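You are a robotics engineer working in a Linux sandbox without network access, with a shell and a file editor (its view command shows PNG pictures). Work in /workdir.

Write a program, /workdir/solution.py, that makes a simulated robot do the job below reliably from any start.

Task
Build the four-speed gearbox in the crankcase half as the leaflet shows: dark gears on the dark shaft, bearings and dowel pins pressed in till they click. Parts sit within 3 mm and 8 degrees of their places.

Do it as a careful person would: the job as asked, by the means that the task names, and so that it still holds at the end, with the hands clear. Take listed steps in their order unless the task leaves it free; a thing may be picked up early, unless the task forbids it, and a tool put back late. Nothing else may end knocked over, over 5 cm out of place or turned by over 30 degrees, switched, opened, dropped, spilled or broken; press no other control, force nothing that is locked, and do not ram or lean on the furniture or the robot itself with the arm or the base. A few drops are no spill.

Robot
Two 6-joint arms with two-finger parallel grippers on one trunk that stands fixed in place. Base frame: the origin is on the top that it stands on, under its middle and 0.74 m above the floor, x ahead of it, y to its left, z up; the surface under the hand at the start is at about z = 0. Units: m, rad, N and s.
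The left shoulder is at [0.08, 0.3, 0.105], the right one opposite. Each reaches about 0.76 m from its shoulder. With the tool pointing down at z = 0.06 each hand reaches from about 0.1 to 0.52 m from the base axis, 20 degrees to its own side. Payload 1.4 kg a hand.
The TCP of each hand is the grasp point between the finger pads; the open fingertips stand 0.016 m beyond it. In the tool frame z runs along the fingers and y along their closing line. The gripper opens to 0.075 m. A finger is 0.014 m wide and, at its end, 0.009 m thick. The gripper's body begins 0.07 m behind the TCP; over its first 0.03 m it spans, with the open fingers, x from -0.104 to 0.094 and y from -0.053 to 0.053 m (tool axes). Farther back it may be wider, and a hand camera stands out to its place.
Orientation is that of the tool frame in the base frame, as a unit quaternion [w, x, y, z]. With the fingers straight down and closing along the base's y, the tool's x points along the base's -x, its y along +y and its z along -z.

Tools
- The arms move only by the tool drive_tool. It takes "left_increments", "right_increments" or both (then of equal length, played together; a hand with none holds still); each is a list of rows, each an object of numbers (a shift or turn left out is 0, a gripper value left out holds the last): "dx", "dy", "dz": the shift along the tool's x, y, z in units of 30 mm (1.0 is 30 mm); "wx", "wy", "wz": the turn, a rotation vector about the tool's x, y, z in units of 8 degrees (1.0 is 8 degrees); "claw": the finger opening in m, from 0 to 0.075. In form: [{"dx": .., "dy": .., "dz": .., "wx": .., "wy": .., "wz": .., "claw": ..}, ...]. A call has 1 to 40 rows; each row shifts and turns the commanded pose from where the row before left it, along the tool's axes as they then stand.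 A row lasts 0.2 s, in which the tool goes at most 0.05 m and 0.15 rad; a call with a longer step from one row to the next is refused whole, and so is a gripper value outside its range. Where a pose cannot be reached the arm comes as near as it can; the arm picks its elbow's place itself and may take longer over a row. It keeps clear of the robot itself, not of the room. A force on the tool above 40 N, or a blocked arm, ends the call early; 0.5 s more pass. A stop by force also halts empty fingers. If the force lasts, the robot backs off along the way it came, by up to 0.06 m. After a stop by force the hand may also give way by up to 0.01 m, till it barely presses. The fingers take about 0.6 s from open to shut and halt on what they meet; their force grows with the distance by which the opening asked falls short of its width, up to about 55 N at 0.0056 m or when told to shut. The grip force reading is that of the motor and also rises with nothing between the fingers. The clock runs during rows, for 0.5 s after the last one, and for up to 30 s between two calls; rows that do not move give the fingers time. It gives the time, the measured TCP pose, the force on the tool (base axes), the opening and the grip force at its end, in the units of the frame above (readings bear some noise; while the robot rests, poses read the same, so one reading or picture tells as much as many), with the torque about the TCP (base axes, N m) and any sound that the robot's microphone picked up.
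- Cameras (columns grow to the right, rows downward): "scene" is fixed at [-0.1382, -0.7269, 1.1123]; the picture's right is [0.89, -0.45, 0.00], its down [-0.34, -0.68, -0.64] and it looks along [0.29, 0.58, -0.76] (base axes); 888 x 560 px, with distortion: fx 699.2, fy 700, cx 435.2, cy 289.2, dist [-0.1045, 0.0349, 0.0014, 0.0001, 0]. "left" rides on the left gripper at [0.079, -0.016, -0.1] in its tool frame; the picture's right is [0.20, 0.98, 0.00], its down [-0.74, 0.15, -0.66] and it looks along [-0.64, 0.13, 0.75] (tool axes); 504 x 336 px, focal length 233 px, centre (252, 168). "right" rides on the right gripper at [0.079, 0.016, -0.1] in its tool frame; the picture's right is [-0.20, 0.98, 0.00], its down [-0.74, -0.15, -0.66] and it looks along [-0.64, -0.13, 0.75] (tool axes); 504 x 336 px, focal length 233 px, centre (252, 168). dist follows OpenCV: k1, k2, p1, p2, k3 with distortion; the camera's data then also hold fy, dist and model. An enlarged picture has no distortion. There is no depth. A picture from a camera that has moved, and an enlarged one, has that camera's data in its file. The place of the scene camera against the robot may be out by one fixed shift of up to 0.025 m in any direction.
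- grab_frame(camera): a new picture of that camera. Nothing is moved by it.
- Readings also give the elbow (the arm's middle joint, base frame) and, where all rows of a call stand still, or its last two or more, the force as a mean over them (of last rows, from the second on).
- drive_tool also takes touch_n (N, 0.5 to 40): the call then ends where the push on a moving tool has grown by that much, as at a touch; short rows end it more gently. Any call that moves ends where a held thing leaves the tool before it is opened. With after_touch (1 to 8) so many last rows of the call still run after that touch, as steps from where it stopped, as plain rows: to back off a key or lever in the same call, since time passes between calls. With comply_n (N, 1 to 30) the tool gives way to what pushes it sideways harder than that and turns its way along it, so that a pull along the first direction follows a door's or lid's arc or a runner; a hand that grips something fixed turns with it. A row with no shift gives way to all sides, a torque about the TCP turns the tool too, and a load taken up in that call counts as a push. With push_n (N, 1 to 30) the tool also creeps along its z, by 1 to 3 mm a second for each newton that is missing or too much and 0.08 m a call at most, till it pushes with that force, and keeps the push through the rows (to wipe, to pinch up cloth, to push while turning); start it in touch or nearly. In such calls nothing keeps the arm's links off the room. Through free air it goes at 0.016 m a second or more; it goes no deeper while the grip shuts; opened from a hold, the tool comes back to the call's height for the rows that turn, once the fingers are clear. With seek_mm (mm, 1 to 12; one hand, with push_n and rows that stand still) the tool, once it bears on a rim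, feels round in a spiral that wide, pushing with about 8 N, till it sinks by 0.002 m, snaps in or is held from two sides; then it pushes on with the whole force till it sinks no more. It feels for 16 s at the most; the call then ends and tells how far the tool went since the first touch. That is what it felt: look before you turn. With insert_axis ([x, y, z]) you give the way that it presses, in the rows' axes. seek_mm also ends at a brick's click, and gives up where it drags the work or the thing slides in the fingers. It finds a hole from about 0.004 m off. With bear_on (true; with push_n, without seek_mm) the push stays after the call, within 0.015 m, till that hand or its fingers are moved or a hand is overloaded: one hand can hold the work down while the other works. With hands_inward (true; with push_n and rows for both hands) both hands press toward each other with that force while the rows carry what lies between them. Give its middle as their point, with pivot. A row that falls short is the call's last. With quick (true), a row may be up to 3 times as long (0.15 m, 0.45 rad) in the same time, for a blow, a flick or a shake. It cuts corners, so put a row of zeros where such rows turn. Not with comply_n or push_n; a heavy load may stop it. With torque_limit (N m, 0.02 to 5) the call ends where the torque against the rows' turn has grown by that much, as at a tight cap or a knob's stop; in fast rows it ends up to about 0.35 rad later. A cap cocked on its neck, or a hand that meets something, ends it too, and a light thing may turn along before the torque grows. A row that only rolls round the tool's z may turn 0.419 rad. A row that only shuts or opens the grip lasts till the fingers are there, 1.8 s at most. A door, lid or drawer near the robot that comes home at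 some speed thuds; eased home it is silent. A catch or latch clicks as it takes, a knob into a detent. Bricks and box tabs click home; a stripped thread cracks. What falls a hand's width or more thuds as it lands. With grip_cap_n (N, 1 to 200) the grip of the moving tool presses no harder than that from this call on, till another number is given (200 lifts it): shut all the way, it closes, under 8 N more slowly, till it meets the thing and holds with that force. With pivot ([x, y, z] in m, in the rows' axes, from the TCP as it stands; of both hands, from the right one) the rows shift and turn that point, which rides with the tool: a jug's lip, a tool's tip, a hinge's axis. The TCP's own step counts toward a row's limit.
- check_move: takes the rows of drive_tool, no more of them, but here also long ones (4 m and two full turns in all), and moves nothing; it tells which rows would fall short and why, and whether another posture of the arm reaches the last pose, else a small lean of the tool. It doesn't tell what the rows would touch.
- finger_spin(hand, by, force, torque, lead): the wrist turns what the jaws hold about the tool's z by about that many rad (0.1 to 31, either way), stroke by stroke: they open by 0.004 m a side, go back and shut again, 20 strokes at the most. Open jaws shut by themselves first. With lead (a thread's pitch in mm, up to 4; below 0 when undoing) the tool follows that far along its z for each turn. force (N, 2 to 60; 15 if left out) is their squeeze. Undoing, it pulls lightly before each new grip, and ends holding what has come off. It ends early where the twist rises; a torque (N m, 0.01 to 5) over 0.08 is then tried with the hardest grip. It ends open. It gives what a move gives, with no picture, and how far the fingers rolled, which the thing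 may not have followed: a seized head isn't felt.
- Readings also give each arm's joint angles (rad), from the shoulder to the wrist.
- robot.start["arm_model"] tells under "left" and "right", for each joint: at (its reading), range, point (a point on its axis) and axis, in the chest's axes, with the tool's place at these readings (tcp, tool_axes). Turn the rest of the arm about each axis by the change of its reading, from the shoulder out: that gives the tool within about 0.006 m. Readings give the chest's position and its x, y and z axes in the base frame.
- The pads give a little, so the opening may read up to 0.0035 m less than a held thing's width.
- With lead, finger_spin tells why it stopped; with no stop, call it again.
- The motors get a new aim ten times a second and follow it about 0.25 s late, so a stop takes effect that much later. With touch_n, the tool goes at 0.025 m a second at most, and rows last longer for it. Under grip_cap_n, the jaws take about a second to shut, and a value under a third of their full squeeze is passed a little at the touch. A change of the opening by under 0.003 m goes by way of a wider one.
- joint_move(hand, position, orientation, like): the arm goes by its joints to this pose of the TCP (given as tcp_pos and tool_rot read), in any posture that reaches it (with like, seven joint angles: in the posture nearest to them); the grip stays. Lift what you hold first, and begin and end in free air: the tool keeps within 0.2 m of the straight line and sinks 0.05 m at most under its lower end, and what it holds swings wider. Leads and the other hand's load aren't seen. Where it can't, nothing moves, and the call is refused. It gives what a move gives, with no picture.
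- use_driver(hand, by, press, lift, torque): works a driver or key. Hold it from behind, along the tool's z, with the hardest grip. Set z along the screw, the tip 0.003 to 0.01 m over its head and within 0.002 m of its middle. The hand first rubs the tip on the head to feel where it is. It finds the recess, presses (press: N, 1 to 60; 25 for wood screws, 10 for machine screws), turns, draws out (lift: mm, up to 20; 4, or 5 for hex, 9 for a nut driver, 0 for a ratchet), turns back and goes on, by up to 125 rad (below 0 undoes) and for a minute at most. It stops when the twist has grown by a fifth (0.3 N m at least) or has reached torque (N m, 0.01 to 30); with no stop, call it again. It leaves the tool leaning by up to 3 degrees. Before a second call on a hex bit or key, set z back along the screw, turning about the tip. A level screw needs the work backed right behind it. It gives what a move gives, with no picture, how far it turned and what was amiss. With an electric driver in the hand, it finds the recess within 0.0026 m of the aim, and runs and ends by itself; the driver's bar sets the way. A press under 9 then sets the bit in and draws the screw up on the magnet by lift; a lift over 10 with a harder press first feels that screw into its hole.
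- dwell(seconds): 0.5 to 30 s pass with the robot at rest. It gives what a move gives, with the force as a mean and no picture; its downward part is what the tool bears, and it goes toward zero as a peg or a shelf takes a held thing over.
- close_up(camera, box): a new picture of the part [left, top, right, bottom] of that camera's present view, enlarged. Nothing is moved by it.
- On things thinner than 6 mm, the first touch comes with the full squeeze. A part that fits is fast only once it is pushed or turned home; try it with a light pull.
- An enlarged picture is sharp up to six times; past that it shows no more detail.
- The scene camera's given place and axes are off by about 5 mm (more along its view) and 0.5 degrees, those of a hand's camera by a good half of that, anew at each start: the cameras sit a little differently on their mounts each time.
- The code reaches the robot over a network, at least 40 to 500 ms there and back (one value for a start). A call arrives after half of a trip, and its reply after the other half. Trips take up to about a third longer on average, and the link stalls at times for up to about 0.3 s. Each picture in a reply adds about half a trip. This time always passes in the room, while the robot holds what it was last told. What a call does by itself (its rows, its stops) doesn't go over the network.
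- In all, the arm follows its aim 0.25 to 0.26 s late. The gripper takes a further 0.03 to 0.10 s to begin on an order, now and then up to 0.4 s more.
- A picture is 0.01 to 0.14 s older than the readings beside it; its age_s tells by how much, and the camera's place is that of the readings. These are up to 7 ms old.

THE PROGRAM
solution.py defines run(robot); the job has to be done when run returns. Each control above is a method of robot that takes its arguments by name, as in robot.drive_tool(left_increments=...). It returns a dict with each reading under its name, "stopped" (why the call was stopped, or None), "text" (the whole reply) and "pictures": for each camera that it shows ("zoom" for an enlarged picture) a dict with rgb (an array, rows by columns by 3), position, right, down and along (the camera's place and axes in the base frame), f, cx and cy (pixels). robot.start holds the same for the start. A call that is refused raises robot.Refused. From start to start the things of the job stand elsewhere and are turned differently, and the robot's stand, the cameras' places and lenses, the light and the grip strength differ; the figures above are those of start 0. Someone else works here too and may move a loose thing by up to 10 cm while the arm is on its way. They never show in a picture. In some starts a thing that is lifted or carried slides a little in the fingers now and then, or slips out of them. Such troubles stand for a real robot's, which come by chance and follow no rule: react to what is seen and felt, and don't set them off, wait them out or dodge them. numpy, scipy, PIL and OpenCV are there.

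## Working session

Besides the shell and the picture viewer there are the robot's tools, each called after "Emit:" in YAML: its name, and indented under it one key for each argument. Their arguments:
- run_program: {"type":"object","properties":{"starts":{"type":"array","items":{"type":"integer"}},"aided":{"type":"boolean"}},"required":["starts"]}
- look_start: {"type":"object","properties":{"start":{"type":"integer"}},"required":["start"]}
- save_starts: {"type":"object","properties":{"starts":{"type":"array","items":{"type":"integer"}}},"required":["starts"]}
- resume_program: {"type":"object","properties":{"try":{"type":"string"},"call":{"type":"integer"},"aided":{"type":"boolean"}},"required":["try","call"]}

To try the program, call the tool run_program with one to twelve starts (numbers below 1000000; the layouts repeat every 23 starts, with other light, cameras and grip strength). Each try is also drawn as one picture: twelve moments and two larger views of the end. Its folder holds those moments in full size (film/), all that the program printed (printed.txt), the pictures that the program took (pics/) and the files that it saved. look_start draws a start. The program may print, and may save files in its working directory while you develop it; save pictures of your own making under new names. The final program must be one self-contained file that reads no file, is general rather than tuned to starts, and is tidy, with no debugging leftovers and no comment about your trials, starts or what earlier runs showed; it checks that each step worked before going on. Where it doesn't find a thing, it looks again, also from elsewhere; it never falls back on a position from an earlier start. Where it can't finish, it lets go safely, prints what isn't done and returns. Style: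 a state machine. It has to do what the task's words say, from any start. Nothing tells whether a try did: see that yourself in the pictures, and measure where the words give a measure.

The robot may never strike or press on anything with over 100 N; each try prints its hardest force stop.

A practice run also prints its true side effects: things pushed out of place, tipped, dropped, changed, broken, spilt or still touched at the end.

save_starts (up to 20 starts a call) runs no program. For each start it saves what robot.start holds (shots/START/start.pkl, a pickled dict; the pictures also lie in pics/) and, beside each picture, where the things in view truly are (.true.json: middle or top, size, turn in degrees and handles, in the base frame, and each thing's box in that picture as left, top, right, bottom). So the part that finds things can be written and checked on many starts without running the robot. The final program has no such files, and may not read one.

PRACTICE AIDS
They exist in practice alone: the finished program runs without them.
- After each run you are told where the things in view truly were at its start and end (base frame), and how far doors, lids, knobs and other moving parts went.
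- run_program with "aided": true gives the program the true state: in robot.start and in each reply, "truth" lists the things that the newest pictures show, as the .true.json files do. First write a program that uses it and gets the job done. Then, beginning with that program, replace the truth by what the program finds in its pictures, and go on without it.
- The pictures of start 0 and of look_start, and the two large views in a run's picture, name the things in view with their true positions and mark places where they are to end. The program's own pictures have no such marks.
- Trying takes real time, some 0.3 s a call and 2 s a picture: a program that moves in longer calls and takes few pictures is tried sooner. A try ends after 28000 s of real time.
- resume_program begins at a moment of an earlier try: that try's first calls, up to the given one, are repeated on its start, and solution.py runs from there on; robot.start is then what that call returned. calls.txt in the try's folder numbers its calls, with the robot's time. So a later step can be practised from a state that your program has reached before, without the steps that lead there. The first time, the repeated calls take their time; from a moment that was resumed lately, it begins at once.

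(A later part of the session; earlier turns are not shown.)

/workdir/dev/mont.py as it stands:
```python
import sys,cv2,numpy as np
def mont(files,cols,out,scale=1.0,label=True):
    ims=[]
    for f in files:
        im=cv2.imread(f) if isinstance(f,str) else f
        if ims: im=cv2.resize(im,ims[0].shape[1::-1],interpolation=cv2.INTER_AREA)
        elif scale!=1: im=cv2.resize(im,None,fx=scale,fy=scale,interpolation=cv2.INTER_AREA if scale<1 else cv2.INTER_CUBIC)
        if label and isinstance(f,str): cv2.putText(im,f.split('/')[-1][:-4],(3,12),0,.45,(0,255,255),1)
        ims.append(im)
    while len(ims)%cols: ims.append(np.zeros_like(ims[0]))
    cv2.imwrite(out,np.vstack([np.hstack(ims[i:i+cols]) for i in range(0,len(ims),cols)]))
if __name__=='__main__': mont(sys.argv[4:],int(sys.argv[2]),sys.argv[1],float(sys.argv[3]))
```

```bash
cd /workdir && cat src/d_parts.py src/g_choice.py
```

```text
# ---------------------------------------------------------------- the kit (sizes in mm)

def gear(teeth):
    tip = 0.75 * teeth + 1.5
    collar = [(15.2, 10)] if tip > 19 else []
    return Turned([(8.8, 14.24), (9.56, 15), (11.74, 15), (12.45, 13.9), (12.45, 10), *collar, (tip, 10), (tip, 0)],
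                  teeth, face=10)


def rod(radius, top, chamfer):
    return [(0, top), (radius - chamfer, top), (radius, top - chamfer)]


def pinion(radius, hub, teeth, spigot):
    tip = 0.75 * teeth + 1.5
    return [(radius, 24), (hub, 24), (hub, 19), (tip, 19), (tip, 9), (spigot, 9), (spigot, 1)]


# Ranges of log(red / green) and log(blue / green).
TINTS = {"grey": (-0.1, 0.17, -0.3, 0.12), "orange": (0.12, 1.2, -0.9, -0.05), "red": (0.4, 2.0, -0.6, 0.15),
         "yellow": (-0.12, 0.33, -2.5, -0.4), "blue": (-1.5, -0.05, 0.15, 1.5), "bronze": (0.1, 0.9, -1.5, -0.42)}


@dataclass
class Kind:
    """A kind of part: the width and fingertip height of its grip, the circles (radius, height) that show its tint,
    and the tint of its flank. Its weight and how it lies when it has fallen over follow from its shape."""
    shape: Turned
    width: float
    grip: float
    tint: str
    marks: list
    flank: str = "grey"

    def __post_init__(self):
        self.width, self.grip = self.width * MM, self.grip * MM
        self.marks = np.vstack([circle(radius, height, np.inf)[0][::2] for radius, height in self.marks]) * MM
        self.tall = self.shape.height > 2 * self.shape.radius
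        radii, lows, highs = np.array(self.shape.drums).T
        volumes = np.pi * (radii ** 2 - self.shape.profile[0, 0] ** 2) * (highs - lows)
        self.weight = min(STEEL * volumes.sum(), 3.0)
        balance, angles = np.average((lows + highs) / 2, weights=volumes), np.arange(80, 100, 0.25) * DEG
        radii, heights = self.shape.profile.T
        levels = (np.outer(np.sin(angles), radii) + np.outer(np.cos(angles), balance - heights)).max(1)
        self.lying = pose(levels.min() * UP) @ about(1, angles[np.argmin(levels)]) @ pose(-balance * UP)


def gear_kind(teeth, tint):
    return Kind(gear(teeth), 1.5 * teeth - 1, 2.5, tint, [(13.9, 10)] if teeth > 20 else [(12.45, 12)])


STEEL = 77e3
SHANK = [(5, 35), (5, 60), (5, 85)]
KINDS = {
    "bearing": Kind(ring(7.7, 16, 9, 0.8, marks=(10.0, 13.7)), 32, 4.3, "orange", [(11.85, 9)]),
    "main shaft": Kind(Turned(rod(8.5, 96, 1.4) + pinion(8.5, 10, 14, 7.4), 14, face=19), 17, 76, "grey", SHANK),
    "counter shaft": Kind(Turned(rod(8.5, 96, 1.4) + [(8.5, 9), (7.4, 9), (7.4, 1)]), 17, 76, "grey", SHANK),
    "kick shaft": Kind(Turned(rod(7, 109, 1.3) + pinion(7, 10.4, 22, 6), 22, face=19), 14, 85, "yellow", SHANK,
                       "yellow"),
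    "white bright gear": gear_kind(40, "grey"),
    "red bright gear": gear_kind(34, "red"),
    "red dark gear": gear_kind(20, "red"),
    "yellow bright gear": gear_kind(30, "yellow"),
    "yellow dark gear": gear_kind(24, "yellow"),
    "blue bright gear": gear_kind(26, "blue"),
    "blue dark gear": gear_kind(28, "blue"),
    "spacer ring": Kind(ring(8.8, 13, 10, 0.8), 26, 2.5, "grey", [(10.9, 10)]),
    "bronze bush": Kind(ring(8.8, 12, 14, 0.8), 24, 3, "bronze", [(8.8, 11), (10.4, 14), (12, 8)], "bronze"),
    "shift drum": Kind(Turned(rod(6, 81, 1.1) + [(6, 69), (15, 69), (16, 68), (16, 9), (6, 9), (6, 1)]), 32, 52,
                       "grey", [(11, 69), (10, 45)]),
    "dowel pin": Kind(Turned(rod(5, 22, 1.2) + [(5, 1.2)], spacing=1.0), 10, 13, "grey", [(2, 22)]),
}
HOLDER_FOOT, HOLDER_PITCH = 6 * MM, 55 * MM
IN_HOLDER = ("main shaft", "counter shaft")


def stands(frame):
    return lean(frame) < 45 * DEG


@dataclass(eq=False)
class Part:
    """A part where it was last seen, and how much speaks for it."""
    name: str
    frame: np.ndarray
    evidence: float = 0.0
    brightness: float = 0.0

    @property
    def kind(self):
        return KINDS[self.name]

    @property
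    def shape(self):
        return self.kind.shape

    @property
    def standing(self):
        return stands(self.frame)

    @property
    def in_holder(self):
        return self.name in IN_HOLDER and self.standing and self.frame[2, 3] > 0

    @property
    def place(self):
        return apply(self.frame, self.shape.middle) * [1, 1, 0]

    @property
    def seat(self):
        """The part's frame, whichever way the part is spun about its axis."""
        return squared(self.frame, LEFT if self.standing else np.cross(UP, self.frame[:3, 2]))

    def resting(self, frame):
        """The pose nearest to a frame in which the part rests, at the height at which it stood."""
        axis, grip = frame[:3, 2], self.kind.grip * UP
        rest = pose(self.frame[2, 3] * UP) if stands(frame) else about(2, heading(axis)) @ self.kind.lying
        return pose(rest[:3, 3] + (apply(frame, grip) - apply(rest, grip)) * [1, 1, 0],
                    swing(axis, rest[:3, 2]) @ frame[:3, :3])


class Card:
    """The leaflet's card. Its frame lies on the bench under the middle of its lower edge; it leans back along x."""
    WIDTH, DEPTH, LOW, HIGH = 420, 151, 14, 270
    middle = np.array([DEPTH, 0, LOW + HIGH]) / 2 * MM
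    grain, teeth = 2 * MM, 0

    def __init__(self):
        left, right = ([(0, y, self.LOW), (self.DEPTH, y, self.HIGH)] for y in (self.WIDTH / 2, -self.WIDTH / 2))
        corners = np.array([*left, *right[::-1], left[0]])
        self.outline = polyline(corners * MM, 6 * MM)
        self.hides = Convex(np.vstack([corners, corners * [1, 1, 0]])).hides

    def edges(self, eye):
        return self.outline


class Case:
    """The crankcase half. Its frame lies on the bench under the counter shaft, with y toward the main shaft."""
    FLOOR, SEAT, RIM, WALL = 26.0, 35.0, 51.0, 4.95
    CORNERS = [(-48.95, -75.85, 27), (54.4, -79.4, 27), (79.6, -1.95, 27), (69.2, 85.6, 27), (-49, 94.1, 27)]
    HOLES = {"main": (0, 40.5, SEAT, 16.35, 20.35), "counter": (0, 0, SEAT, 16.35, 20.35),
             "kick": (0, -47, SEAT, 6.25, 13), "drum": (48, 28.3, SEAT, 6.25, 13),
             "near pin": (-30, 90.3, RIM, 5.15, 9.5), "far pin": (50.1, -67.7, RIM, 5.15, 9.5)}
    BOARD = (14.3, 7, 81.3, 110, 19)
    middle = np.array([12, 7, 43]) * MM
    grain, teeth = 1.2 * MM, 0

    def __init__(self):
        outer, inner = rounded(self.CORNERS, 0), rounded(self.CORNERS, self.WALL)
        self.hull = Convex([(x, y, z) for x, y in outer for z in (0, self.RIM - 0.8)])
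        self.window = Convex([(x, y, z) for x, y in inner for z in (0, 100)])
        self.collars = [(ring(bore, radius, 3, 0.9, spacing=2.5), np.array([x, y, top - 3]) * MM)
                        for x, y, top, bore, radius in self.HOLES.values()]
        loops = [np.c_[line, np.full(len(line), self.RIM)] * MM for line in (outer, inner)]
        points, tangents = joined([polyline(np.vstack([loop, loop[:1]]), 3 * MM) for loop in loops])
        keep = np.all([np.hypot(*(points - foot)[:, :2].T) > collar.radius for collar, foot in self.collars], 0)
        self.rim = points[keep], tangents[keep]
        self.outline = rounded(self.CORNERS, self.WALL / 2)[np.arange(35) % 7 % 3 == 0]

    def edges(self, eye):
        curves = [self.rim]
        for collar, foot in self.collars:
            points, tangents = collar.edges(eye - foot)
            keep = points[:, 2] > 1.5 * MM
            points = points + foot
            if foot[2] < self.SEAT * MM:
                keep &= self.through_window(points, eye, 0.0)
            else:
                in_wall = (self.hull.distance(points * [1, 1, 0.5]) < 0) & (self.window.distance(points) > 0)
                keep &= ~in_wall | (np.hypot(*(points - foot)[:, :2].T) < 7 * MM)
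            curves.append((points[keep], tangents[keep]))
        return joined(curves)

    def through_window(self, points, eye, margin):
        share = (self.RIM * MM - points[:, 2:]) / np.maximum(eye[2] - points[:, 2:], 1e-6)
        return self.window.distance(points + np.maximum(share, 0) * (eye - points)) < -margin

    def hides(self, points, eye, margin):
        open_to_view = self.through_window(points, eye, margin) & (points[:, 2] > (self.SEAT - 1.5) * MM)
        return self.hull.hides(points, eye, margin) & ~open_to_view

    def spot(self, hole, height):
        return pose(np.array([*self.HOLES[hole][:2], height]) * MM)


CASE, CARD = Case(), Card()


@dataclass
class Step:
    """One part of the leaflet: the heights of its foot when home and where it first meets its hole or shaft."""
    kind: str
    hole: str
    home: float
    entry: float
    pressed: bool = False

    @property
    def threaded(self):
        return self.entry > Case.RIM

    @property
    def spot(self):
        return CASE.spot(self.hole, self.home)

    @property
    def depth(self):
        return (self.entry - self.home) * MM


def leaflet_steps():
    floor, top = Case.FLOOR, Case.FLOOR + 96
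    steps = [Step("bearing", hole, floor, Case.SEAT, pressed=True) for hole in ("main", "counter")]
    steps += [Step(hole + " shaft", hole, floor, Case.SEAT) for hole in ("main", "counter")]
    steps += [Step("white bright gear", "counter", floor + 9, top), Step("kick shaft", "kick", floor, Case.SEAT)]
    for colour, height in (("red", 24), ("yellow", 39), ("blue", 54)):
        steps += [Step(colour + " dark gear", "main", floor + height, top),
                  Step(colour + " bright gear", "counter", floor + height, top)]
    for kind, height in (("spacer ring", 69), ("bronze bush", 79)):
        steps += [Step(kind, hole, floor + height, top) for hole in ("main", "counter")]
    steps.append(Step("shift drum", "drum", floor, Case.SEAT))
    return steps + [Step("dowel pin", hole, Case.RIM - 10, Case.RIM, pressed=True) for hole in ("near pin", "far pin")]
# ---------------------------------------------------------------- choosing how to handle a part

TILTS = np.array([-15, -10, -5, 0, 5, 10, 15, 20, 25, 30, 34, 38, 42]) * DEG
SPINS = np.arange(-180, 180, 12) * DEG
PICK_PLAY, RELEASE_PLAY, MARGIN = 7 * MM, 4 * MM, 2.2 * MM
LOOK_RISE, HOVER = 22 * MM, 5.5 * MM
AWKWARD, HOPELESS = 9.0, 60.0


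def fingertips_at(point, tilt):
    """The tool frame that is tilted from straight down and has the lowest edge of its fingertips level with a point."""
    across = (-0.5 + 6 * np.sin(tilt)) * MM
    corner = max((TIP_BACK - across) * np.sin(tilt), (TIP_FRONT - across) * np.sin(tilt))
    return pose(point + corner * UP) @ about(1, -tilt) @ DOWN @ pose([-across, 0, -TIP])


def holds_of(part):
    """The poses in the tool frame that the part can have when it is gripped as it rests."""
    kind = part.kind
    if part.standing:
        return np.array([inverse(fingertips_at(kind.grip * UP, tilt)) for tilt in TILTS])
    point = apply(kind.lying, max(kind.grip + 2 * MM, kind.shape.height / 2) * UP)
    point[2] = max(point[2] - 9 * MM, 2.4 * MM)
    return np.array([inverse(pose(point) @ about(2, turn) @ fingertips_at(np.zeros(3), tilt)) @ kind.lying
                     for turn in (0, np.pi) for tilt in TILTS[TILTS >= 0]])


def pressing_holds(kind):
    """The same for a part whose top the lowest edge of the fingertips touches."""
    edges = np.interp(TILTS, [-4 * DEG, 4 * DEG], [TIP_BACK, TIP_FRONT])
    return np.array([inverse(pose(kind.shape.height * UP) @ about(1, -tilt) @ DOWN @ pose([-edge, 0, -TIP]))
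                     for tilt, edge in zip(TILTS, edges)])


def pick_rise(part):
    """How far above its grip the hand stops to look at a part."""
    return (part.shape.height - part.kind.grip if part.standing else 2 * part.shape.radius) + LOOK_RISE


def pick_opening(kind):
    return min(kind.width + 2 * PICK_PLAY, WIDEST)


@dataclass
class Rating:
    """For each hold and each spin of a part: its frame, the cost, and how far above that frame the hand must stop."""
    frames: np.ndarray
    cost: np.ndarray
    short: np.ndarray


def rate(hand, seat, holds, opening, rise, sights, without=None, allowed=0.0):
    """Rates the ways of holding a part at its seat; the hand must be free to rise, and should see the sights."""
    seats = seat @ about(2, SPINS if stands(seat) else np.array([0, np.pi]))
    frames = seats @ inverse(holds)[:, None]
    joints = hand.joints_for(frames)
    room = np.minimum(joint_room(joints), joint_room(hand.joints_for(raised(frames, rise))))
    for barred in hand.barred:
        room[np.linalg.norm((frames - barred)[..., :3, :] * [1, 1, 1, 20], axis=(-1, -2)) < 0.6] = -1
    cost, short = np.full(room.shape, np.inf), np.zeros(room.shape)
    columns, balls = near(hand.bench.columns(without), seat[None, :3, 3], 0.22), hand_balls(hand.side, opening)
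    blockers = [(shape, inverse(frame)) for shape, frame in hand.bench.blockers(without)
                if np.linalg.norm(frame[:2, 3] - seat[:2, 3]) < 0.15]
    for index in zip(*np.nonzero(room > 0.03)):
        beside, above = gaps(columns, moved_balls(frames[index], balls))
        stops = [max(0.0, np.where(beside < margin, MARGIN - above, 0).max()) for margin in (MARGIN, 0.0)]
        if stops[1] > allowed:
            continue
        tight = stops[0] > allowed
        short[index] = stops[int(tight)]
        crowding = np.exp(-clearances(columns, beside, above + short[index]) / (6 * MM)).sum()
        camera = raised(frames[index], rise) @ hand.mount
        bearings = apply(inverse(camera), sights)
        hidden = np.any([(np.abs(bearings[:, :2]) > bearings[:, 2:] * [1.0, 0.68]).any(1)] + [
            shape.hides(apply(back, sights), apply(back, camera[:3, 3]), -MM) for shape, back in blockers], 0)
        folded = np.exp((joints[index][2] - 2.5) / 0.1)
        twisted = (joints[index][5] / 2.5) ** 2 + (joints[index][4] - np.pi / 2) ** 2
        cost[index] = (3 * crowding + 10 * tight + short[index] / (8 * MM) + 4 * hidden.mean() + folded + twisted
                       + 2 * np.exp(-room[index] / 0.06))
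    return Rating(seats, cost, short)


def rate_loose(hand, part, holds, without, allowed=1.5 * MM):
    """Rates picking a part from where it rests on the bench, or setting it down there."""
    sights = apply(part.frame, circle(part.shape.drums[0][0], part.shape.height, np.inf)[0])
    return rate(hand, part.seat, holds, pick_opening(part.kind), pick_rise(part), sights, without, allowed)


def rate_step(hand, step, holds):
    """Rates putting a part into its place in the case."""
    mouth = apply(CASE.spot(step.hole, step.entry), circle(8 * MM, 0, np.inf)[0])
    sights = apply(hand.bench.case, np.vstack([mouth, CASE.rim[0][::20]]))
    allowed = 0.03 if step.threaded else step.depth - 0.5 * MM if step.pressed else 2 * MM
    return rate(hand, hand.bench.case @ step.spot, holds, KINDS[step.kind].width + 2 * RELEASE_PLAY,
                step.depth + LOOK_RISE, sights, allowed=allowed)


@dataclass
class Plan:
    """Which hand takes which part, how the part is spun and held there, and the stop on the bench if it needs one."""
    hand: Arm
    part: Part
    spin: np.ndarray
    hold: np.ndarray
    cost: float
    stop: Part = None

    @property
    def pick(self):
        return self.part.seat @ self.spin @ inverse(self.hold)


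def combine(hand, part, holds, pick, put):
    """The cheapest plan that picks and puts with one and the same hold."""
    tilts = np.arctan2(-holds[:, 0, 2], -holds[:, 2, 2])
    costs = pick.cost.min(1) + put.cost.min(1) + part.standing * ((tilts - 8 * DEG) / (18 * DEG)) ** 2
    best = np.argmin(costs)
    return Plan(hand, part, inverse(part.seat) @ pick.frames[np.argmin(pick.cost[best])], holds[best], costs[best])


def stops_for(bench, part):
    """The part as it could be set down on free places between the arms; a lying one also turned in steps."""
    case = bench.case[:3, 3]
    places = grid((0.18, case[1] - 0.35), (0.44, case[1] + 0.35))[::4, ::4].reshape(-1, 3)
    reach = np.array([np.linalg.norm(places - arm.foot[:3, 3], axis=1) for arm in bench.arms])
    span = part.shape.radius if part.standing else part.shape.height / 2
    costs = reach.max(0) + (reach.min(0) < 0.19) + np.exp((span - bench.room(places, part)) / 0.02)
    stops = []
    for _ in range(3):
        place = places[np.argmin(costs)]
        costs = np.where(np.linalg.norm(places - place, axis=1) < 0.05, np.inf, costs)
        stops.append(Part(part.name, pose(place), part.evidence))
        if not part.standing:
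            stops += [Part(part.name, pose(place) @ turn @ part.kind.lying, part.evidence)
                      for turn in about(2, np.arange(0, 360, 30) * DEG)]
    return stops


def drop_allowed(part):
    """From how high a part may be let go on the bench."""
    return 0.025 if part.standing and not part.kind.tall else 2.5 * MM


def plan_step(bench, step, parts, current):
    """The best way to bring one of these parts to its place, if need be by way of a stop on the bench."""
    puts = {}

    def direct(hand, part, without):
        holds = holds_of(part)
        if (hand, part.standing) not in puts:
            puts[hand, part.standing] = rate_step(hand, step, holds)
        return combine(hand, part, holds, rate_loose(hand, part, holds, without), puts[hand, part.standing])
    plans = [direct(hand, part, part) for hand in bench.arms for part in parts]
    for part in parts if min(plan.cost for plan in plans) > AWKWARD else []:
        holds = holds_of(part)
        picks = {hand: rate_loose(hand, part, holds, part) for hand in bench.arms}
        for stop in stops_for(bench, part):
            onward = min(direct(hand, stop, part).cost for hand in bench.arms)
            for hand, pick in picks.items():
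                plan = combine(hand, part, holds, pick, rate_loose(hand, stop, holds, part, drop_allowed(stop)))
                plan.cost, plan.stop = 0.6 * plan.cost + onward + 3, stop
                plans.append(plan)
    return min(plans, key=lambda plan: plan.cost + 0.5 * (plan.hand is not current))
```

```bash
cd /workdir && for s in 3 7 10; do python3 dev/ins.py 014_start$s | cut -c1-600 | tail -5; done; cat dev/hooks.py
```

```text
531 (shift drum, drum) r c8 t30 s0 [-1.2 0.2 -0.6]F1 [-1.1 0.2 -0.7]F2 [-0.8 0.1 -1.1]F2 [-0.6 0.3 -1.2]F2 [0.9 0.6 -5. ]F-2 h1.1 T0[26 107]
578 (dowel pin, near pin) r c8 t20 s0 s0 [0.6 -0. -6.8]F-0 click10 h-0.6
611 (dowel pin, far pin) r c7 t10 s7 s4 [-0.8 -0.4 -3.1]F1 h6.9 PRESS SEARCH
677 (dowel pin, far pin) r RELAY LYING c26 t90 SEARCH
686 (dowel pin, far pin) l LYING cinf t90 RETIRE
534 (dowel pin, near pin) r c8 t15 s0 s0 [-0.5 -1.2 -3.1]F6 click17 h-1.6
566 (dowel pin, far pin) r c7 t10 EXC@573:GRASP'the part between the fingers') ['grasp:1929']
577 (dowel pin, far pin) r c7 t10 s6 s5 [-0.8 0.8 -3.5]F1 h6.5 PRESS SEARCH
638 (dowel pin, far pin) l LYING cinf t90
638 (dowel pin, far pin) l LYING cinf t90 RETIRE
544 (bronze bush, main) r c5 t10 s0 [-0.2 0.4 -6.7]F0 h0.3 T0[105 119]
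572 (bronze bush, counter) r c10 t38 s0 [1.1 0.7 -0.4]F5 s0 [0.5 1.3 -1.1]F4 s0 [-0.1 -0.1 -9.2]F-1 h-0.1 T0[105 119]
624 (shift drum, drum) r c1 t0 s0 [-0.7 -1.1 -3.3]F-2 h0.6 T0[26 107]
651 (dowel pin, near pin) r c8 t15 s0 s0 [-0.1 1.4 -5.1]F2 click10 h-1.7
683 (dowel pin, far pin) l cinf t-15 RETIRE


# ======== development hooks
import os, time, pickle, traceback, json
np.set_printoptions(precision=1, suppress=True, linewidth=200)
_log = open("log.txt", "w")
_now = {"t": 0.0, "pic": 0, "truth": None, "depth": 0, "job": None, "call": 0, "known": {}}
os.makedirs("ov", exist_ok=True)
def L(*a):
    print(f"{_now['call']:4d} {_now['t']:6.1f}", *a, file=_log, flush=True)
def mm(v): return np.round(np.asarray(v) * 1000, 1)
def dg(v): return np.round(np.degrees(v), 1)
TRUE={'shaft bearing':'bearing','dark main shaft':'main shaft','bright counter shaft':'counter shaft','kick starter shaft':'kick shaft','white-ringed bright gear':'white bright gear',
'red-ringed bright gear':'red bright gear','red-ringed dark gear':'red dark gear','yellow-ringed bright gear':'yellow bright gear','yellow-ringed dark gear':'yellow dark gear',
'blue-ringed bright gear':'blue bright gear','blue-ringed dark gear':'blue dark gear'}
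class Spy:
    def __init__(s, r):
        s.r = r; s.start = r.start; s.Refused = r.Refused; s.cmd = {h: s.P(r.start, h) for h in ("left", "right")}; s.rec = []
    def P(s, rep, h):
        w, x, y, z = rep[h + "_tool_rot"]; return pose(rep[h + "_tcp_pos"], Rotation.from_quat([x, y, z, w]).as_matrix())
    def __getattr__(s, name):
        def call(**k):
            try: rep = getattr(s.r, name)(**k)
            except s.r.Refused as e:
                L("REFUSED", name, e); raise
            _now["call"] += 1
            if "time_s" in rep: _now["t"] = rep["time_s"]
            if rep.get("truth"): _now["truth"] = rep["truth"]
            _now["text"] = rep.get("text")
            if name == "joint_move": x = k["orientation"]; s.cmd[k["hand"]] = pose(k["position"], Rotation.from_quat(x[1:] + x[:1]).as_matrix())
            if name not in ("grab_frame", "close_up", "check_move", "joint_move"):
                h = "left" if "left_increments" in k or k.get("hand") == "left" else "right"
                for r_ in k.get(h + "_increments", []): s.cmd[h] = nudged(s.cmd[h], (np.array([r_.get(a, 0) for a in ("dx", "dy", "dz", "wx", "wy", "wz")]) * np.repeat([.03, 8 * DEG], 3)).round(4))
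                s.rec.append((_now["call"], h, s.cmd[h], s.P(rep, h), rep[h + "_wrist_force"], rep[h + "_wrist_torque"], rep["stopped"]))
                opts = {a: b for a, b in k.items() if "increments" not in a}
                extra = {a: b for a, b in rep.items() if not a.startswith(("left", "right", "chest")) and a not in ("text", "pictures", "time_s", "truth", "stopped")}
                if VERBOSE or rep["stopped"] or opts or extra:
                    L("    .", name[:5], h[0], len(k.get(h + "_increments", [])), opts or "", "p", mm(rep[h + "_tcp_pos"]), "F", np.array(rep[h + "_wrist_force"]), "w", mm(rep[h + "_gripper_width"]), rep[h + "_grasp_force"], rep["stopped"] or "", extra or "")
                if opts or rep["stopped"]: L("    TEXT", [l for l in rep["text"].split("\n") if not l.startswith(("left", "right", "chest", "time_s", "truth"))])
            return rep
        return call
def _name(shape):
    return next((n for n, k in KINDS.items() if k.shape is shape), type(shape).__name__)
def overlay(view, shape, frame, label):
    im = np.clip(view.rgb[..., ::-1], 0, 255).astype(np.uint8).copy()
    for u in view.project(apply(frame, visible_edges(view, shape, frame)[0])):
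        if abs(u).max() < 5000: cv2.circle(im, (int(u[0] * 8), int(u[1] * 8)), 6, (255, 0, 255), -1, cv2.LINE_AA, 3)
    cv2.putText(im, label, (3, 28), 0, .45, (0, 255, 255), 1)
    cv2.imwrite(f"ov/{_now['call']:04d}_{_now['pic'] % 10}.jpg", im); _now["pic"] += 1
def _wrapfit(fn, which):
    def w(view, shape, frame, *a, **k):
        _now["depth"] += 1
        try: fit = fn(view, shape, frame, *a, **k)
        finally: _now["depth"] -= 1
        if _now["depth"] == 0:
            v = view[0] if isinstance(view, list) else view
            t = twist_between(frame, fit.frame)
            L("  fit", _name(shape), f"q{fit.quality:.2f} n{fit.count}", "d", mm((fit.frame - frame)[:3, 3]), dg(t[3:]), "at", mm(fit.frame[:3, 3]), "z", dg(fit.frame[:2, 2]))
            overlay(v, shape, fit.frame, f"{_name(shape)} {fit.quality:.2f}")
        return fit
    return w
locate = _wrapfit(locate, 0); refine = _wrapfit(refine, 1)
def _quiet(fn):
    def w(*a, **k):
        _now["depth"] += 1
        try: return fn(*a, **k)
        finally: _now["depth"] -= 1
    return w
_detect = _quiet(detect); Lookout.find_case = _quiet(Lookout.find_case); Lookout.find_card = _quiet(Lookout.find_card)
def detect(view, region, names, known, fallen=False):
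    r = _detect(view, region, names, known, fallen)
    L("  detect", len(names), "; ".join(f"{q.name}{'' if q.standing else ' LYING'} {mm(q.place[:2]).round()} {q.evidence:.0f}" for q in r))
    pickle.dump((view.pose, region[0, 0], region[-1, -1], names), open(f"ov/{_now['call']:04d}_detect.pkl", "wb"))
    return r
_examine = examine
def examine(view, part):
    top = _now["depth"] == 0; r = _quiet(_examine)(view, part)
    if top: L("  rival", r.name, round(r.evidence), "own", round(_now["job"].plan.part.evidence))
    return r
_reaches = Arm.reaches
def reaches(self, frame):
    r = _reaches(self, frame)
    if not r: L("  REACH", _now["text"])
    return r
Arm.reaches = reaches
_centre = Arm.centre
def centre(self, point, target, height, tolerance, **k):
    c = _now["call"]; r = _centre(self, point, target, height, tolerance, **k); ch, w = self.fine_change(point, target)
    L("  centre", r, _now["call"] - c, mm((w * np.sign(ch))[[3, 4]]), "h", mm(apply(self.tool, point)[2] - target[2] - height)); _now["target"] = target; return r
Arm.centre = centre
_lower = Arm.lower
def lower(self, point, height, **k):
    _lower(self, point, height, **k); L("  lower", mm(apply(self.tool, point) - _now["target"]), "aim", mm(height - _now["target"][2]), "F", self.force)
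Arm.lower = lower
_nudge = Arm.nudge
def nudge(self, change, rows=1, free=True):
    q = self.joints; _nudge(self, change, rows, free)
    if free and VERBOSE: L("    nudge", mm(change[[1, 3, 4]]), "got", mm(self.joints - q), "sag", mm(self.sag), "band", mm(self.band))
Arm.nudge = nudge
_bear = Arm.bear
def bear(self, n): _bear(self, n); L("  bear", n, self.force, mm(self.tool[:3, 3]), self.clicked)
Arm.bear = bear
_line = Arm.line
def line(self, goal, *a, **k):
    _line(self, goal, *a, **k)
    if not k.get("free", True): L("  contact line miss", mm(apply(self.tool, TIP * UP) - apply(goal, TIP * UP)), "F", self.force)
Arm.line = line
def truth_near(name, place):
    T = [t for t in _now["truth"] or [] if TRUE.get(t["name"], t["name"]) == name]
    if T:
        t = min(T, key=lambda t: np.linalg.norm(np.array(t["centre"][:2]) - place[:2]))
        return f"truth {mm(t['centre'])} tilt {t['tilt']} z {mm(t['foot_top_z'])}"
    return ""
def _wrapstate(name):
    fn = getattr(Job, name)
    def w(self):
        _now["job"] = self; n = 19 - len(self.steps)
        if name == "choose" and self.tries == 0: save_state(self)
        L(name.upper(), (self.step.kind, self.step.hole) if self.steps and name == "choose" else "")
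        try:
            r = fn(self)
            if name == "grasp" and n in DROP:
                h = self.hand; h.line(raised(h.tool, DROP.pop(n))); L("  TEST DROP"); h.grip(h.opening + 0.012); h.grip(0)
        except Exception as e:
            L("  EXC", repr(e), [f"{f.name}:{f.lineno}" for f in traceback.extract_tb(e.__traceback__)][1:]); raise
        p, h = self.plan, self.hand
        if name in ("survey", "search"):
            L("  case", mm(self.bench.case[:3, 3]) if self.bench.case is not None else None, "card", mm(self.bench.card[:3, 3]) if self.bench.card is not None else None, "missing", self.missing())
            L("  ", "; ".join(f"{q.name}{'' if q.standing else ' LYING'} {mm(q.place[:2]).round()} {q.evidence:.0f}" for q in self.bench.loose))
        if name == "choose" and self.steps and p is not None and r is not State.SEARCH:
            L("  plan", p.hand.name, f"relay {mm(p.stop.place)} {p.stop.standing}" if p.stop else "", f"cost {p.cost:.1f} tilt {dg(np.arctan2(-p.hold[0, 2], -p.hold[2, 2]))} spin {dg(heading(p.spin[:2, 0]))} from {mm(p.part.place[:2])} {'' if p.part.standing else 'LYING'}")
        if name in ("grasp", "carry") and h.part is not None: L("  hold", mm(h.hold[:3, 3]), dg(h.hold[:2, 2]), "w", mm(h.opening), f"short {mm(self.short)} spin {dg(heading(self.goal[:2, 0]))}" if self.goal is not None else "")
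        if name in ("enter", "insert"): L("  height", mm(self.height()))
        if name in ("approach", "check"): L("  ", truth_near(p.part.name, p.part.place))
        if name == "inspect" and self.askew: L("  askew", self.askew[1].name, mm(self.askew[0]))
        if STOP_AFTER and name == "check" and 19 - len(self.steps) >= STOP_AFTER: return State.RETIRE
        return r
    setattr(Job, name, w)
for _s in State:
    if _s is not State.DONE: _wrapstate(_s.name.lower())
def save_state(job):
    n = 19 - len(job.steps)
    arms = [dict(values=a.calibration.values, covariance=a.calibration.covariance, learnt_at=a.calibration.learnt_at, mount=a.mount, stated=a.stated_mount, commanded=a.commanded, sag=a.sag, band=a.band) for a in job.hands]
    b = job.bench
    P = lambda parts: [(q.name, q.frame, q.evidence, q.brightness) for q in parts]
    pickle.dump(dict(n=n, call=_now["call"], arms=arms, case=b.case, card=b.card, holder=b.holder, loose=P(b.loose), built=P(b.built), scene=job.lookout.whole.pose, arm=job.hand.name if job.hand else None), open(f"state{n:02d}.pkl", "wb"))
def run(robot):
    t0 = time.time(); job = Job(Spy(robot))
    import contextlib, io
    try:
        with contextlib.redirect_stdout(io.StringIO()) as out: job.run()
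        L(out.getvalue()[:300])
    finally:
        pickle.dump(job.robot.rec, open("rec.pkl", "wb"))
        for a in job.hands: L("calib", a.name, mm(a.sag), mm(a.band), dg(a.calibration.values[:13]), mm(a.calibration.values[13:16]), dg(a.calibration.values[16:19]))
        print("left", len(job.steps), "t", _now["t"], "real", round(time.time() - t0))
```

```bash
cd /workdir && awk '$1>=611' runs/014_start3/log.txt | cut -c1-260 | head -120
```

```text
 611 1117.1   fit dowel pin q0.53 n96 d [ 0.3 -0.2  1.1] [ 0.  -0.1 19.8] at [ 342.2 -175.2   42.1] z [-0.1  0.1]
 611 1117.1    
 611 1117.1 CHOOSE ('dowel pin', 'far pin')
 611 1117.1   plan right  cost 7.0 tilt 10.0 spin -84.0 from [ 128.4 -476.6] 
 611 1117.1 APPROACH 
 614 1127.7   fit dowel pin q0.73 n120 d [ 3.2  9.5 -0.6] [ 0.8 -0.2  3.2] at [ 131.6 -467.1   -0.6] z [-0.1 -0.8]
 615 1127.7    
 615 1127.7 GRASP 
 616 1130.5   centre True 0 [ 0.5 -0.6] h 0.9
 618 1132.0   fit dowel pin q0.56 n115 d [0.9 0.9 0.4] [-0.3  0.1 15.5] at [ 131.3 -468.1    0.4] z [0.1 0.3]
 620 1135.3   centre True 2 [ 0.6 -0.4] h -0.6
 623 1138.4   fit dowel pin q0.78 n50 d [0.1 0.5 3. ] [ -1.7  -0.1 -40.5] at [ 131.4 -466.9   26.2] z [-0.1  1.8]
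 623 1138.4   hold [ 3.1  0.3 27.3] [-7.2 -0.1] w 8.3 
 623 1138.4 CARRY 
 625 1147.2   fit Case q0.86 n248 d [1.  1.9 0.2] [ 0.3 -0.1  0.3] at [ 373.2 -263.3    0.2] z [-0.1 -0.3]
 626 1147.2   fit dowel pin q0.74 n48 d [ 2.1  2.2 -4.4] [ 3.3  0.9 29.2] at [ 425.5 -332.1   67.8] z [1.1 3.4]
 626 1147.2   hold [ 0.7 -0.3 32. ] [-10.5   0.3] w 8.3 short 7.8 spin 60.2
 626 1147.2 CARRY 
 628 1151.4   fit Case q0.86 n274 d [-0.3 -1.6  0.2] [-0.1  0.1 -0.4] at [ 371.9 -266.8    0.2] z [0.1 0.1]
 629 1151.4   fit dowel pin q0.81 n45 d [-0.   0.2 -0.3] [ 0.3 -0.8 -9.9] at [ 423.8 -329.2   70.2] z [ 1.1 -0.5]
 630 1154.6   hold [ 0.6 -0.2 32.3] [-10.8  -0.5] w 8.3 short 4.2 spin 48.2
 630 1154.6 ALIGN 
 632 1157.1   centre True 2 [-0.9  0.6] h -1.5
 633 1157.1   fit Case q0.87 n241 d [-0.4 -0.7 -0.5] [-0.1  0.   0.1] at [ 371.8 -265.9   -0.5] z [0.  0.1]
 637 1163.0   centre True 4 [-0.2 -0.5] h -0.7
 637 1163.0 ENTER 
 638 1165.1   lower [-0.8 -0.4 -3.1] aim -7.0 F [-1.1 -0.5  0.7]
 638 1165.1   height 6.9
 638 1165.1 INSERT 
 638 1165.1   height 6.9
 638 1165.1 RELEASE 
 641 1169.5 PRESS 
 643 1175.0   fit Case q0.83 n206 d [-0.5  2.7  0.4] [ 0.4 -0.1  0.3] at [ 371.7 -262.5    0.4] z [-0.1 -0.4]
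 646 1180.0   centre True 2 [ 0.2 -0.7] h -1.9
 647 1182.1   lower [-0.  -1.4  3.2] aim 0.0 F [-0.9  0.8  1.1]
 648 1183.7   bear 10 [-0.2 -1.3  4.4] [ 421.4 -330.8   75.3] False
 649 1185.4   bear 17 [ 0.4  0.2 15.9] [ 420.6 -333.2   73.3] False
 650 1187.0   bear 23 [-0.8  0.6 23.4] [ 419.5 -332.6   70.9] False
 651 1188.7   bear 28 [-0.2 -0.7 25.6] [ 417.8 -332.5   67.1] False
 652 1190.3   bear 33 [ 1.6 -0.3 32.3] [ 418.  -332.6   65.9] False
 655 1195.1 CHECK 
 656 1195.1   fit Case q0.84 n261 d [-0.9 -0.   0.4] [-0.   0.2 -0.1] at [ 371.3 -265.3    0.4] z [0.2 0. ]
 657 1195.1   fit dowel pin q0.33 n78 d [-4.9 -0.1 -6. ] [-0.2 -1.  -7.2] at [ 417.6 -332.9   35. ] z [ 0.5 -0.8]
 659 1202.4   fit Case q0.87 n330 d [-0.5 -2.8 -0.7] [-0.2  0.1 -0.4] at [ 371.7 -268.    -0.7] z [0.1 0.2]
 660 1202.4   fit dowel pin q0.43 n88 d [  1.1  -4.4 -11.4] [-0.6 -0.1 -4.8] at [ 423.6 -337.2   29.6] z [-0.4 -0.4]
 662 1208.2   fit Case q0.84 n396 d [ 1.4  0.9 -0. ] [-0.1 -0.3  0.2] at [ 373.6 -264.3   -0. ] z [-0.3  0.1]
 663 1208.2   fit dowel pin q0.30 n119 d [ 2.6  3.6 -8.6] [ -0.8   1.6 -13. ] at [ 425.1 -329.2   32.4] z [-1.6  0.8]
 663 1208.2    
 663 1208.2 SEARCH 
 665 1213.0   detect 1 
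 667 1222.5   detect 1 
 669 1233.0   detect 1 
 672 1246.3   detect 1 
 673 1246.3   detect 1 dowel pin LYING [ 307. -360.] 13
 674 1246.3   detect 1 
 675 1246.3   detect 1 
 676 1246.3   detect 1 
 677 1246.3   detect 1 
 677 1246.3   case [ 372.2 -265.2    0. ] card [ 562. -271.    0.] missing []
 677 1246.3    dowel pin LYING [ 307. -360.] 13
 677 1246.3 CHOOSE ('dowel pin', 'far pin')
 677 1246.3   plan right relay [228.   40.8   0. ] False cost 26.3 tilt 90.0 spin -0.0 from [ 307.  -359.7] LYING
 677 1246.3 APPROACH 
 680 1290.7   fit dowel pin q0.41 n87 d [ 0.9 -3.8  1.1] [-0.4  0.4 -1.2] at [ 308.1 -352.5    6.1] z [ -0.  -57.3]
 680 1290.7    
 680 1290.7 SEARCH 
 682 1296.8   detect 1 
 684 1303.8   detect 1 
 686 1312.0   detect 1 dowel pin LYING [ 418. -398.] 18
 686 1312.0   case [ 372.2 -265.2    0. ] card [ 562. -271.    0.] missing []
 686 1312.0    dowel pin LYING [ 418. -398.] 18
 686 1312.0 CHOOSE ('dowel pin', 'far pin')
 686 1312.0   plan left  cost inf tilt 90.0 spin -0.0 from [ 418.4 -397.5] LYING
 686 1312.0 RETIRE 
 688 1329.1 Not done: dowel pin (far pin) is not in place.
 688 1329.1 calib left [ 1.6 -5.  -7.8  7.9  0.9 -1.3] [ 2.9 17.1 15.3 15.   7.9  8.4] [-0.   0.1  0.1  1.5  1.2 -4.  -0.   0.  -0.   0.   0.  -0.   0.1] [12.9 29.8 -1. ] [0.1 0.  0. ]
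 688 1329.1 calib right [ 0.7 -1.  -1.8  1.5  0.3  0.3] [ 6.9 11.2 13.8 10.5  9.  10.6] [-0.1  0.8 -0.1  1.8 -1.3 -1.4 -0.   0.6  0.  -0.  -1.3  0.1  1.1] [18.2 30.2 -3.1] [ 0.1 -1.2 -0. ]
```

```bash
cd /workdir && cat src/f_planner.py; cat dev/ov.py dev/st.py
```

```text
# ---------------------------------------------------------------- room to move

def column(frame, top, radius=0.0, half=(0.0, 0.0), slope=0.0):
    """An obstacle that rises from the bench: a rounded box in plan, whose top may slope along its x."""
    return [*frame[:2, 3], heading(frame[:2, 0]), *half, radius, top, slope]


def gaps(columns, balls):
    """How far each ball (x, y, z, radius) is beside and above each column."""
    x, y, yaw, half_u, half_v, radius, top, slope = columns.T.astype(np.float32)
    balls = balls.astype(np.float32)[..., None]
    dx, dy = balls[..., 0, :] - x, balls[..., 1, :] - y
    u, v = dx * np.cos(yaw) + dy * np.sin(yaw), dy * np.cos(yaw) - dx * np.sin(yaw)
    beside = np.hypot(np.maximum(np.abs(u) - half_u, 0), np.maximum(np.abs(v) - half_v, 0)) - radius
    above = balls[..., 2, :] - top - slope * np.clip(u, -half_u, half_u)
    return beside - balls[..., 3, :], above - balls[..., 3, :]


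def clearances(columns, beside, above):
    """The distance from each column to the nearest ball."""
    above = above / np.hypot(1, columns[:, 7]).astype(np.float32)
    return np.where(above > 0, np.hypot(np.maximum(beside, 0), above), np.maximum(beside, above)).min(-2)


def hand_balls(side, opening):
    """Balls that cover the fingers, the gripper's body and its camera, in the tool frame."""
    half, balls = opening / 2 / MM, []
    heights, backs, thicknesses = np.array(Fingers.SECTIONS[::-1]).T
    for z in (TIP / MM, 9, 2, -5, -12, -20, -28, -36, -45, -53):
        back, thick = np.interp(z, heights, backs) - 1, max(np.interp(z, heights, thicknesses), 7)
        balls += [(x, sign * (half + y), z, 0) for x in np.linspace(back, 5, int((5 - back) / 11) + 2)
                  for y in (0, thick) for sign in (-1, 1)]
    wide = max(49, half + 21)
    balls += [(x, y, -66, 5) for x in np.linspace(-99, 5, 11) for y in np.linspace(-wide, wide, 11)]
    balls += [(x, y, -85, 10) for x in (-94, -47, 0) for y in (-43, 0, 43)]
    balls += [(-44, 0, z, 32) for z in (-110, -140)] + [(-44, 0, -175, 45), (79, -16 * side, -111, 17)]
    balls += [(x, -x * side / 5, -117, 6) for x in (0, 15, 30, 45, 58)]
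    return np.array(balls) * MM


def part_balls(shape, frame):
    balls = []
    for radius, low, high in shape.drums:
        if high - low > 3 * radius:
            balls += [(0, 0, z, radius) for z in np.linspace(low + radius, high - radius, 6)]
        else:
            balls += [(*point, 0) for z in (low, high) for point in circle(radius, z, np.inf)[0]]
    return moved_balls(frame, np.array(balls))


def moved_balls(frames, balls):
    centres = apply(frames, balls[:, :3])
    return np.concatenate([centres, np.broadcast_to(balls[:, 3:], centres[..., :1].shape)], -1)


class Bench:
    """What is known to be on the bench."""

    def __init__(self):
        self.case = self.card = self.holder = None
        self.arms, self.loose, self.built = [], [], []

    def columns(self, without=None):
        """All obstacles, the bench itself first. The robot keeps its hands farther from itself than touching needs."""
        columns = [column(np.eye(4), 0, 5.0), column(np.eye(4), 1.0, 0.055)]
        for arm in self.arms:
            columns += [column(arm.foot, 0.2, 0.068), column(arm.foot, 0.004, half=(0.036, 0.1))]
        if self.case is None:
            return np.array(columns)
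        x, y, half_x, half_y, top = np.array(Case.BOARD) * MM
        columns.append(column(self.case @ pose([x, y, 0]), top, half=(half_x, half_y)))
        for start, end in zip(CASE.outline * MM, np.roll(CASE.outline, 1, 0) * MM):
            wall = self.case @ pose([*(start + end) / 2, 0]) @ about(2, heading(end - start))
            columns.append(column(wall, Case.RIM * MM, 3 * MM, (np.linalg.norm(end - start) / 2, 0)))
        for hole, (_, _, top, _, radius) in Case.HOLES.items():
            columns.append(column(self.case @ CASE.spot(hole, 0), top * MM, radius * MM))
        columns.append(column(self.card @ pose(CARD.middle), CARD.middle[2] + 0.01, 5 * MM,
                              (Card.DEPTH / 2 * MM, Card.WIDTH / 2 * MM), (Card.HIGH - Card.LOW) / Card.DEPTH))
        columns.append(column(self.card @ pose([Card.DEPTH * MM + 0.22, 0, 0]), 2.0, half=(0.2, 2.0)))
        if self.holder is not None:
            columns.append(column(self.holder, 0.015, 2 * MM, (0.11, 0.045)))
        for part in self.loose + self.built:
            if part is not without:
                for radius, low, high in part.shape.drums:
                    ends = apply(part.frame, [low * UP, high * UP])
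                    run = ends[1] - ends[0]
                    columns.append(column(pose(ends.mean(0)) @ about(2, heading(run)),
                                          ends[:, 2].max() + radius * np.sin(lean(part.frame)), radius,
                                          (np.hypot(*run[:2]) / 2, 0)))
        return np.array(columns)

    def room(self, places, without=None):
        """How far each of these places is from the nearest obstacle."""
        return gaps(self.columns(without)[1:], np.c_[places, np.zeros(len(places))])[0].min(1)

    def fixed_blockers(self):
        return [(CASE, self.case), (CARD, self.card)] + [(part.shape, part.frame) for part in self.built]

    def blockers(self, without=None):
        return [(CASE, self.case)] + [(part.shape, part.frame) for part in self.loose + self.built if part is not without]


def near(columns, points, distance):
    beside, _ = gaps(columns, np.c_[points, np.zeros(len(points))])
    return columns[beside.min(0) < distance]


def clearance(bench, frames, balls, without=None):
    """For each of these tool frames, the distance from the balls to the nearest obstacle."""
    columns = near(bench.columns(without), frames[:, :3, 3], 0.17)
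    return np.array([clearances(columns, *gaps(columns, moved_balls(frame, balls))).min() for frame in frames])


# ---------------------------------------------------------------- ways through the air

def aloft(arm, frame, height, radius=1.0, pivot=np.zeros(3)):
    """The joints that bring a point of a tool frame up to a height and in to a radius, pitched outward as needed."""
    point = apply(frame, pivot)
    outward = (point - shoulder(arm.side)) * [1, 1, 0]
    place = point - unit(outward) * max(np.linalg.norm(outward) - radius, 0) + max(height - point[2], 0) * UP
    facing = about(2, heading(outward))
    joints = arm.joints_for(pose(place) @ facing @ about(1, -np.arange(0, 80, 2) * DEG) @ facing.T @ pose(-point) @ frame)
    return joints[np.argmax(np.minimum(joint_room(joints), 0.04))]


def ascent(arm, frame, height, pivot):
    """Postures that take a point of a tool frame straight up to a height."""
    start = apply(frame, pivot)[2]
    return [aloft(arm, frame, level, pivot=pivot) for level in np.linspace(start, max(height, start), 6)[1:]]


def paced(arm, stations, strides):
    """Postures along a path, one for each row; each station has a longest stride, toward which the pace eases."""
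    frames = links(arm.side, stations)[-1]
    shifts = np.linalg.norm(np.diff(frames[:, :3, 3], axis=0), axis=1)
    turns = np.linalg.norm(np.diff(frames[:, :3, :3], axis=0), axis=(1, 2)) / np.sqrt(2)
    ways = np.r_[0, np.cumsum(np.maximum(shifts, 0.31 * turns) + 1e-9)]
    fine = np.linspace(0, ways[-1], 200)
    paces = np.minimum((strides + 0.7 * np.abs(fine[:, None] - ways)).min(1), 0.036)
    rows = np.cumsum(fine[1] / paces)
    stops = np.interp(np.linspace(0, rows[-1], int(rows[-1]) + 2)[1:], rows, fine)
    return np.stack([np.interp(stops, ways, angles) for angles in stations.T], 1)


def route(arm, bench, goal, balls, pivot):
    """A path to the goal posture that takes a point of the tool up, across above all loose things and down again."""
    ends = np.array([arm.tool, arm.calibration.tool(goal)])
    points = apply(ends, pivot)
    hang = (points[:, 2] - apply(ends, balls[:, :3])[..., 2].min(1)).max()
    heights = [0.135 + hang, 0.165 + hang, 0.2 + hang]
    if np.linalg.norm((points[1] - points[0])[:2]) < 0.05:
        heights.insert(0, points[:, 2].max())
    best, best_slack = None, -np.inf
    for height, radius in [(height, radius) for height in heights for radius in (1.0, 0.33)]:
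        up, down = (ascent(arm, frame, height, pivot) for frame in ends)
        corners = [up[-1], *(aloft(arm, frame, height, radius, pivot) for frame in ends), down[-1]]
        across = [np.linspace(start, end, count, endpoint=False)[1:]
                  for start, end, count in zip(corners, corners[1:], (5, 20, 5))]
        stations = np.vstack([arm.joints, *up, across[0], corners[1], across[1], corners[2], across[2], *down[::-1], goal])
        if np.isnan(stations).any():
            continue
        frames = arm.calibration.tool(stations)
        clear = clearance(bench, frames, balls)
        distances = np.linalg.norm(frames[:, None, :3, 3] - ends[:, :3, 3], axis=-1)
        slack = (clear - np.minimum((clear[[0, -1]] - 3 * MM + 0.15 * distances).min(1), 0.025)).min()
        if slack > best_slack:
            strides = np.maximum(0.6 * clear, 8 * MM)
            strides[[0, -1]] = 8 * MM
            best, best_slack = paced(arm, stations, strides), slack
        if slack >= 0:
            break
    if best is None:
        raise Interrupted("no way there")
    return best


def vantage(arm, point, height, turn=0.0):
    """A posture from which the hand camera overlooks the bench round a point, from a side given by turn."""
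    outward = (point - shoulder(arm.side)) * [1, 1, 0]
    place = shoulder(arm.side) * [1, 1, 0] + unit(outward) * np.clip(np.linalg.norm(outward), 0.28, 0.53)
    return aloft(arm, pose(place) @ about(2, heading(outward) + turn) @ pose([-0.13, 0, 0]) @ DOWN, height)
import sys,glob,cv2
sys.path.insert(0,'/workdir/dev')
from mont import mont
run=sys.argv[1];ims=[]
for c in sys.argv[2:]:
    f=sorted(glob.glob(f'/workdir/runs/{run}/ov/{int(c):04d}_*.jpg'))
    if f:
        im=cv2.resize(cv2.imread(f[0]),(600,400));cv2.putText(im,c,(3,14),0,.5,(0,255,0),1);ims.append(im)
mont(ims,min(3,len(ims)),'/workdir/dev/a.png')
from common import *
def load_state(run,n,start=None):
    st=int(run.split('start')[1])%23 if start is None else start
    class R: start=pickle.load(open(f'/workdir/shots/{st if st<12 else 0}/start.pkl','rb'))
    job=Job(R());d=pickle.load(open(f'/workdir/runs/{run}/state{n:02d}.pkl','rb'))
    for a,s in zip(job.hands,d['arms']):
        c=a.calibration;c.values,c.covariance,c.learnt_at,a.mount=s['values'],s['covariance'],s['learnt_at'],s['mount']
    b=job.bench;b.case,b.card,b.holder=d['case'],d['card'],d['holder'];b.loose=[Part(*p) for p in d['loose']];b.built=[Part(*p) for p in d['built']]
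    job.steps=job.steps[n:];job.lookout.whole.pose=d['scene'];return job

def pic_of(run,call):
    calls=[l.split() for l in open(f'/workdir/runs/{run}/calls.txt') if l.strip()]
    shots=[int(c[0]) for c in calls if c[-1] in('close_up','grab_frame')]
    files=sorted(f[:-4] for f in glob.glob(f'/workdir/runs/{run}/pics/*.png') if not f.split('/')[-1].startswith('000'))
    return files[shots.index(call)]
def hand_view(job,run,call,arm,opening=None):
    """the view of that call, in the bench frame by the state's calibration"""
    v=loadv(pic_of(run,call));a=next(x for x in job.hands if x.name==arm);job.hand=a
    d=pickle.load(open(f'/workdir/runs/{run}/state00.pkl','rb'))['arms'][job.hands.index(a)]
    a.joints=solve(a.side,v.pose@inverse(d['stated']));v.pose=a.tool@a.mount
    if opening is not None: a.opening=opening;v.blockers=[(Fingers(opening),a.tool)]
    return v
```

```bash
cd /workdir/dev && python3 ov.py 014_start3 629 633 643 656 657 659 660 662 663
```

```text
(no output)
```

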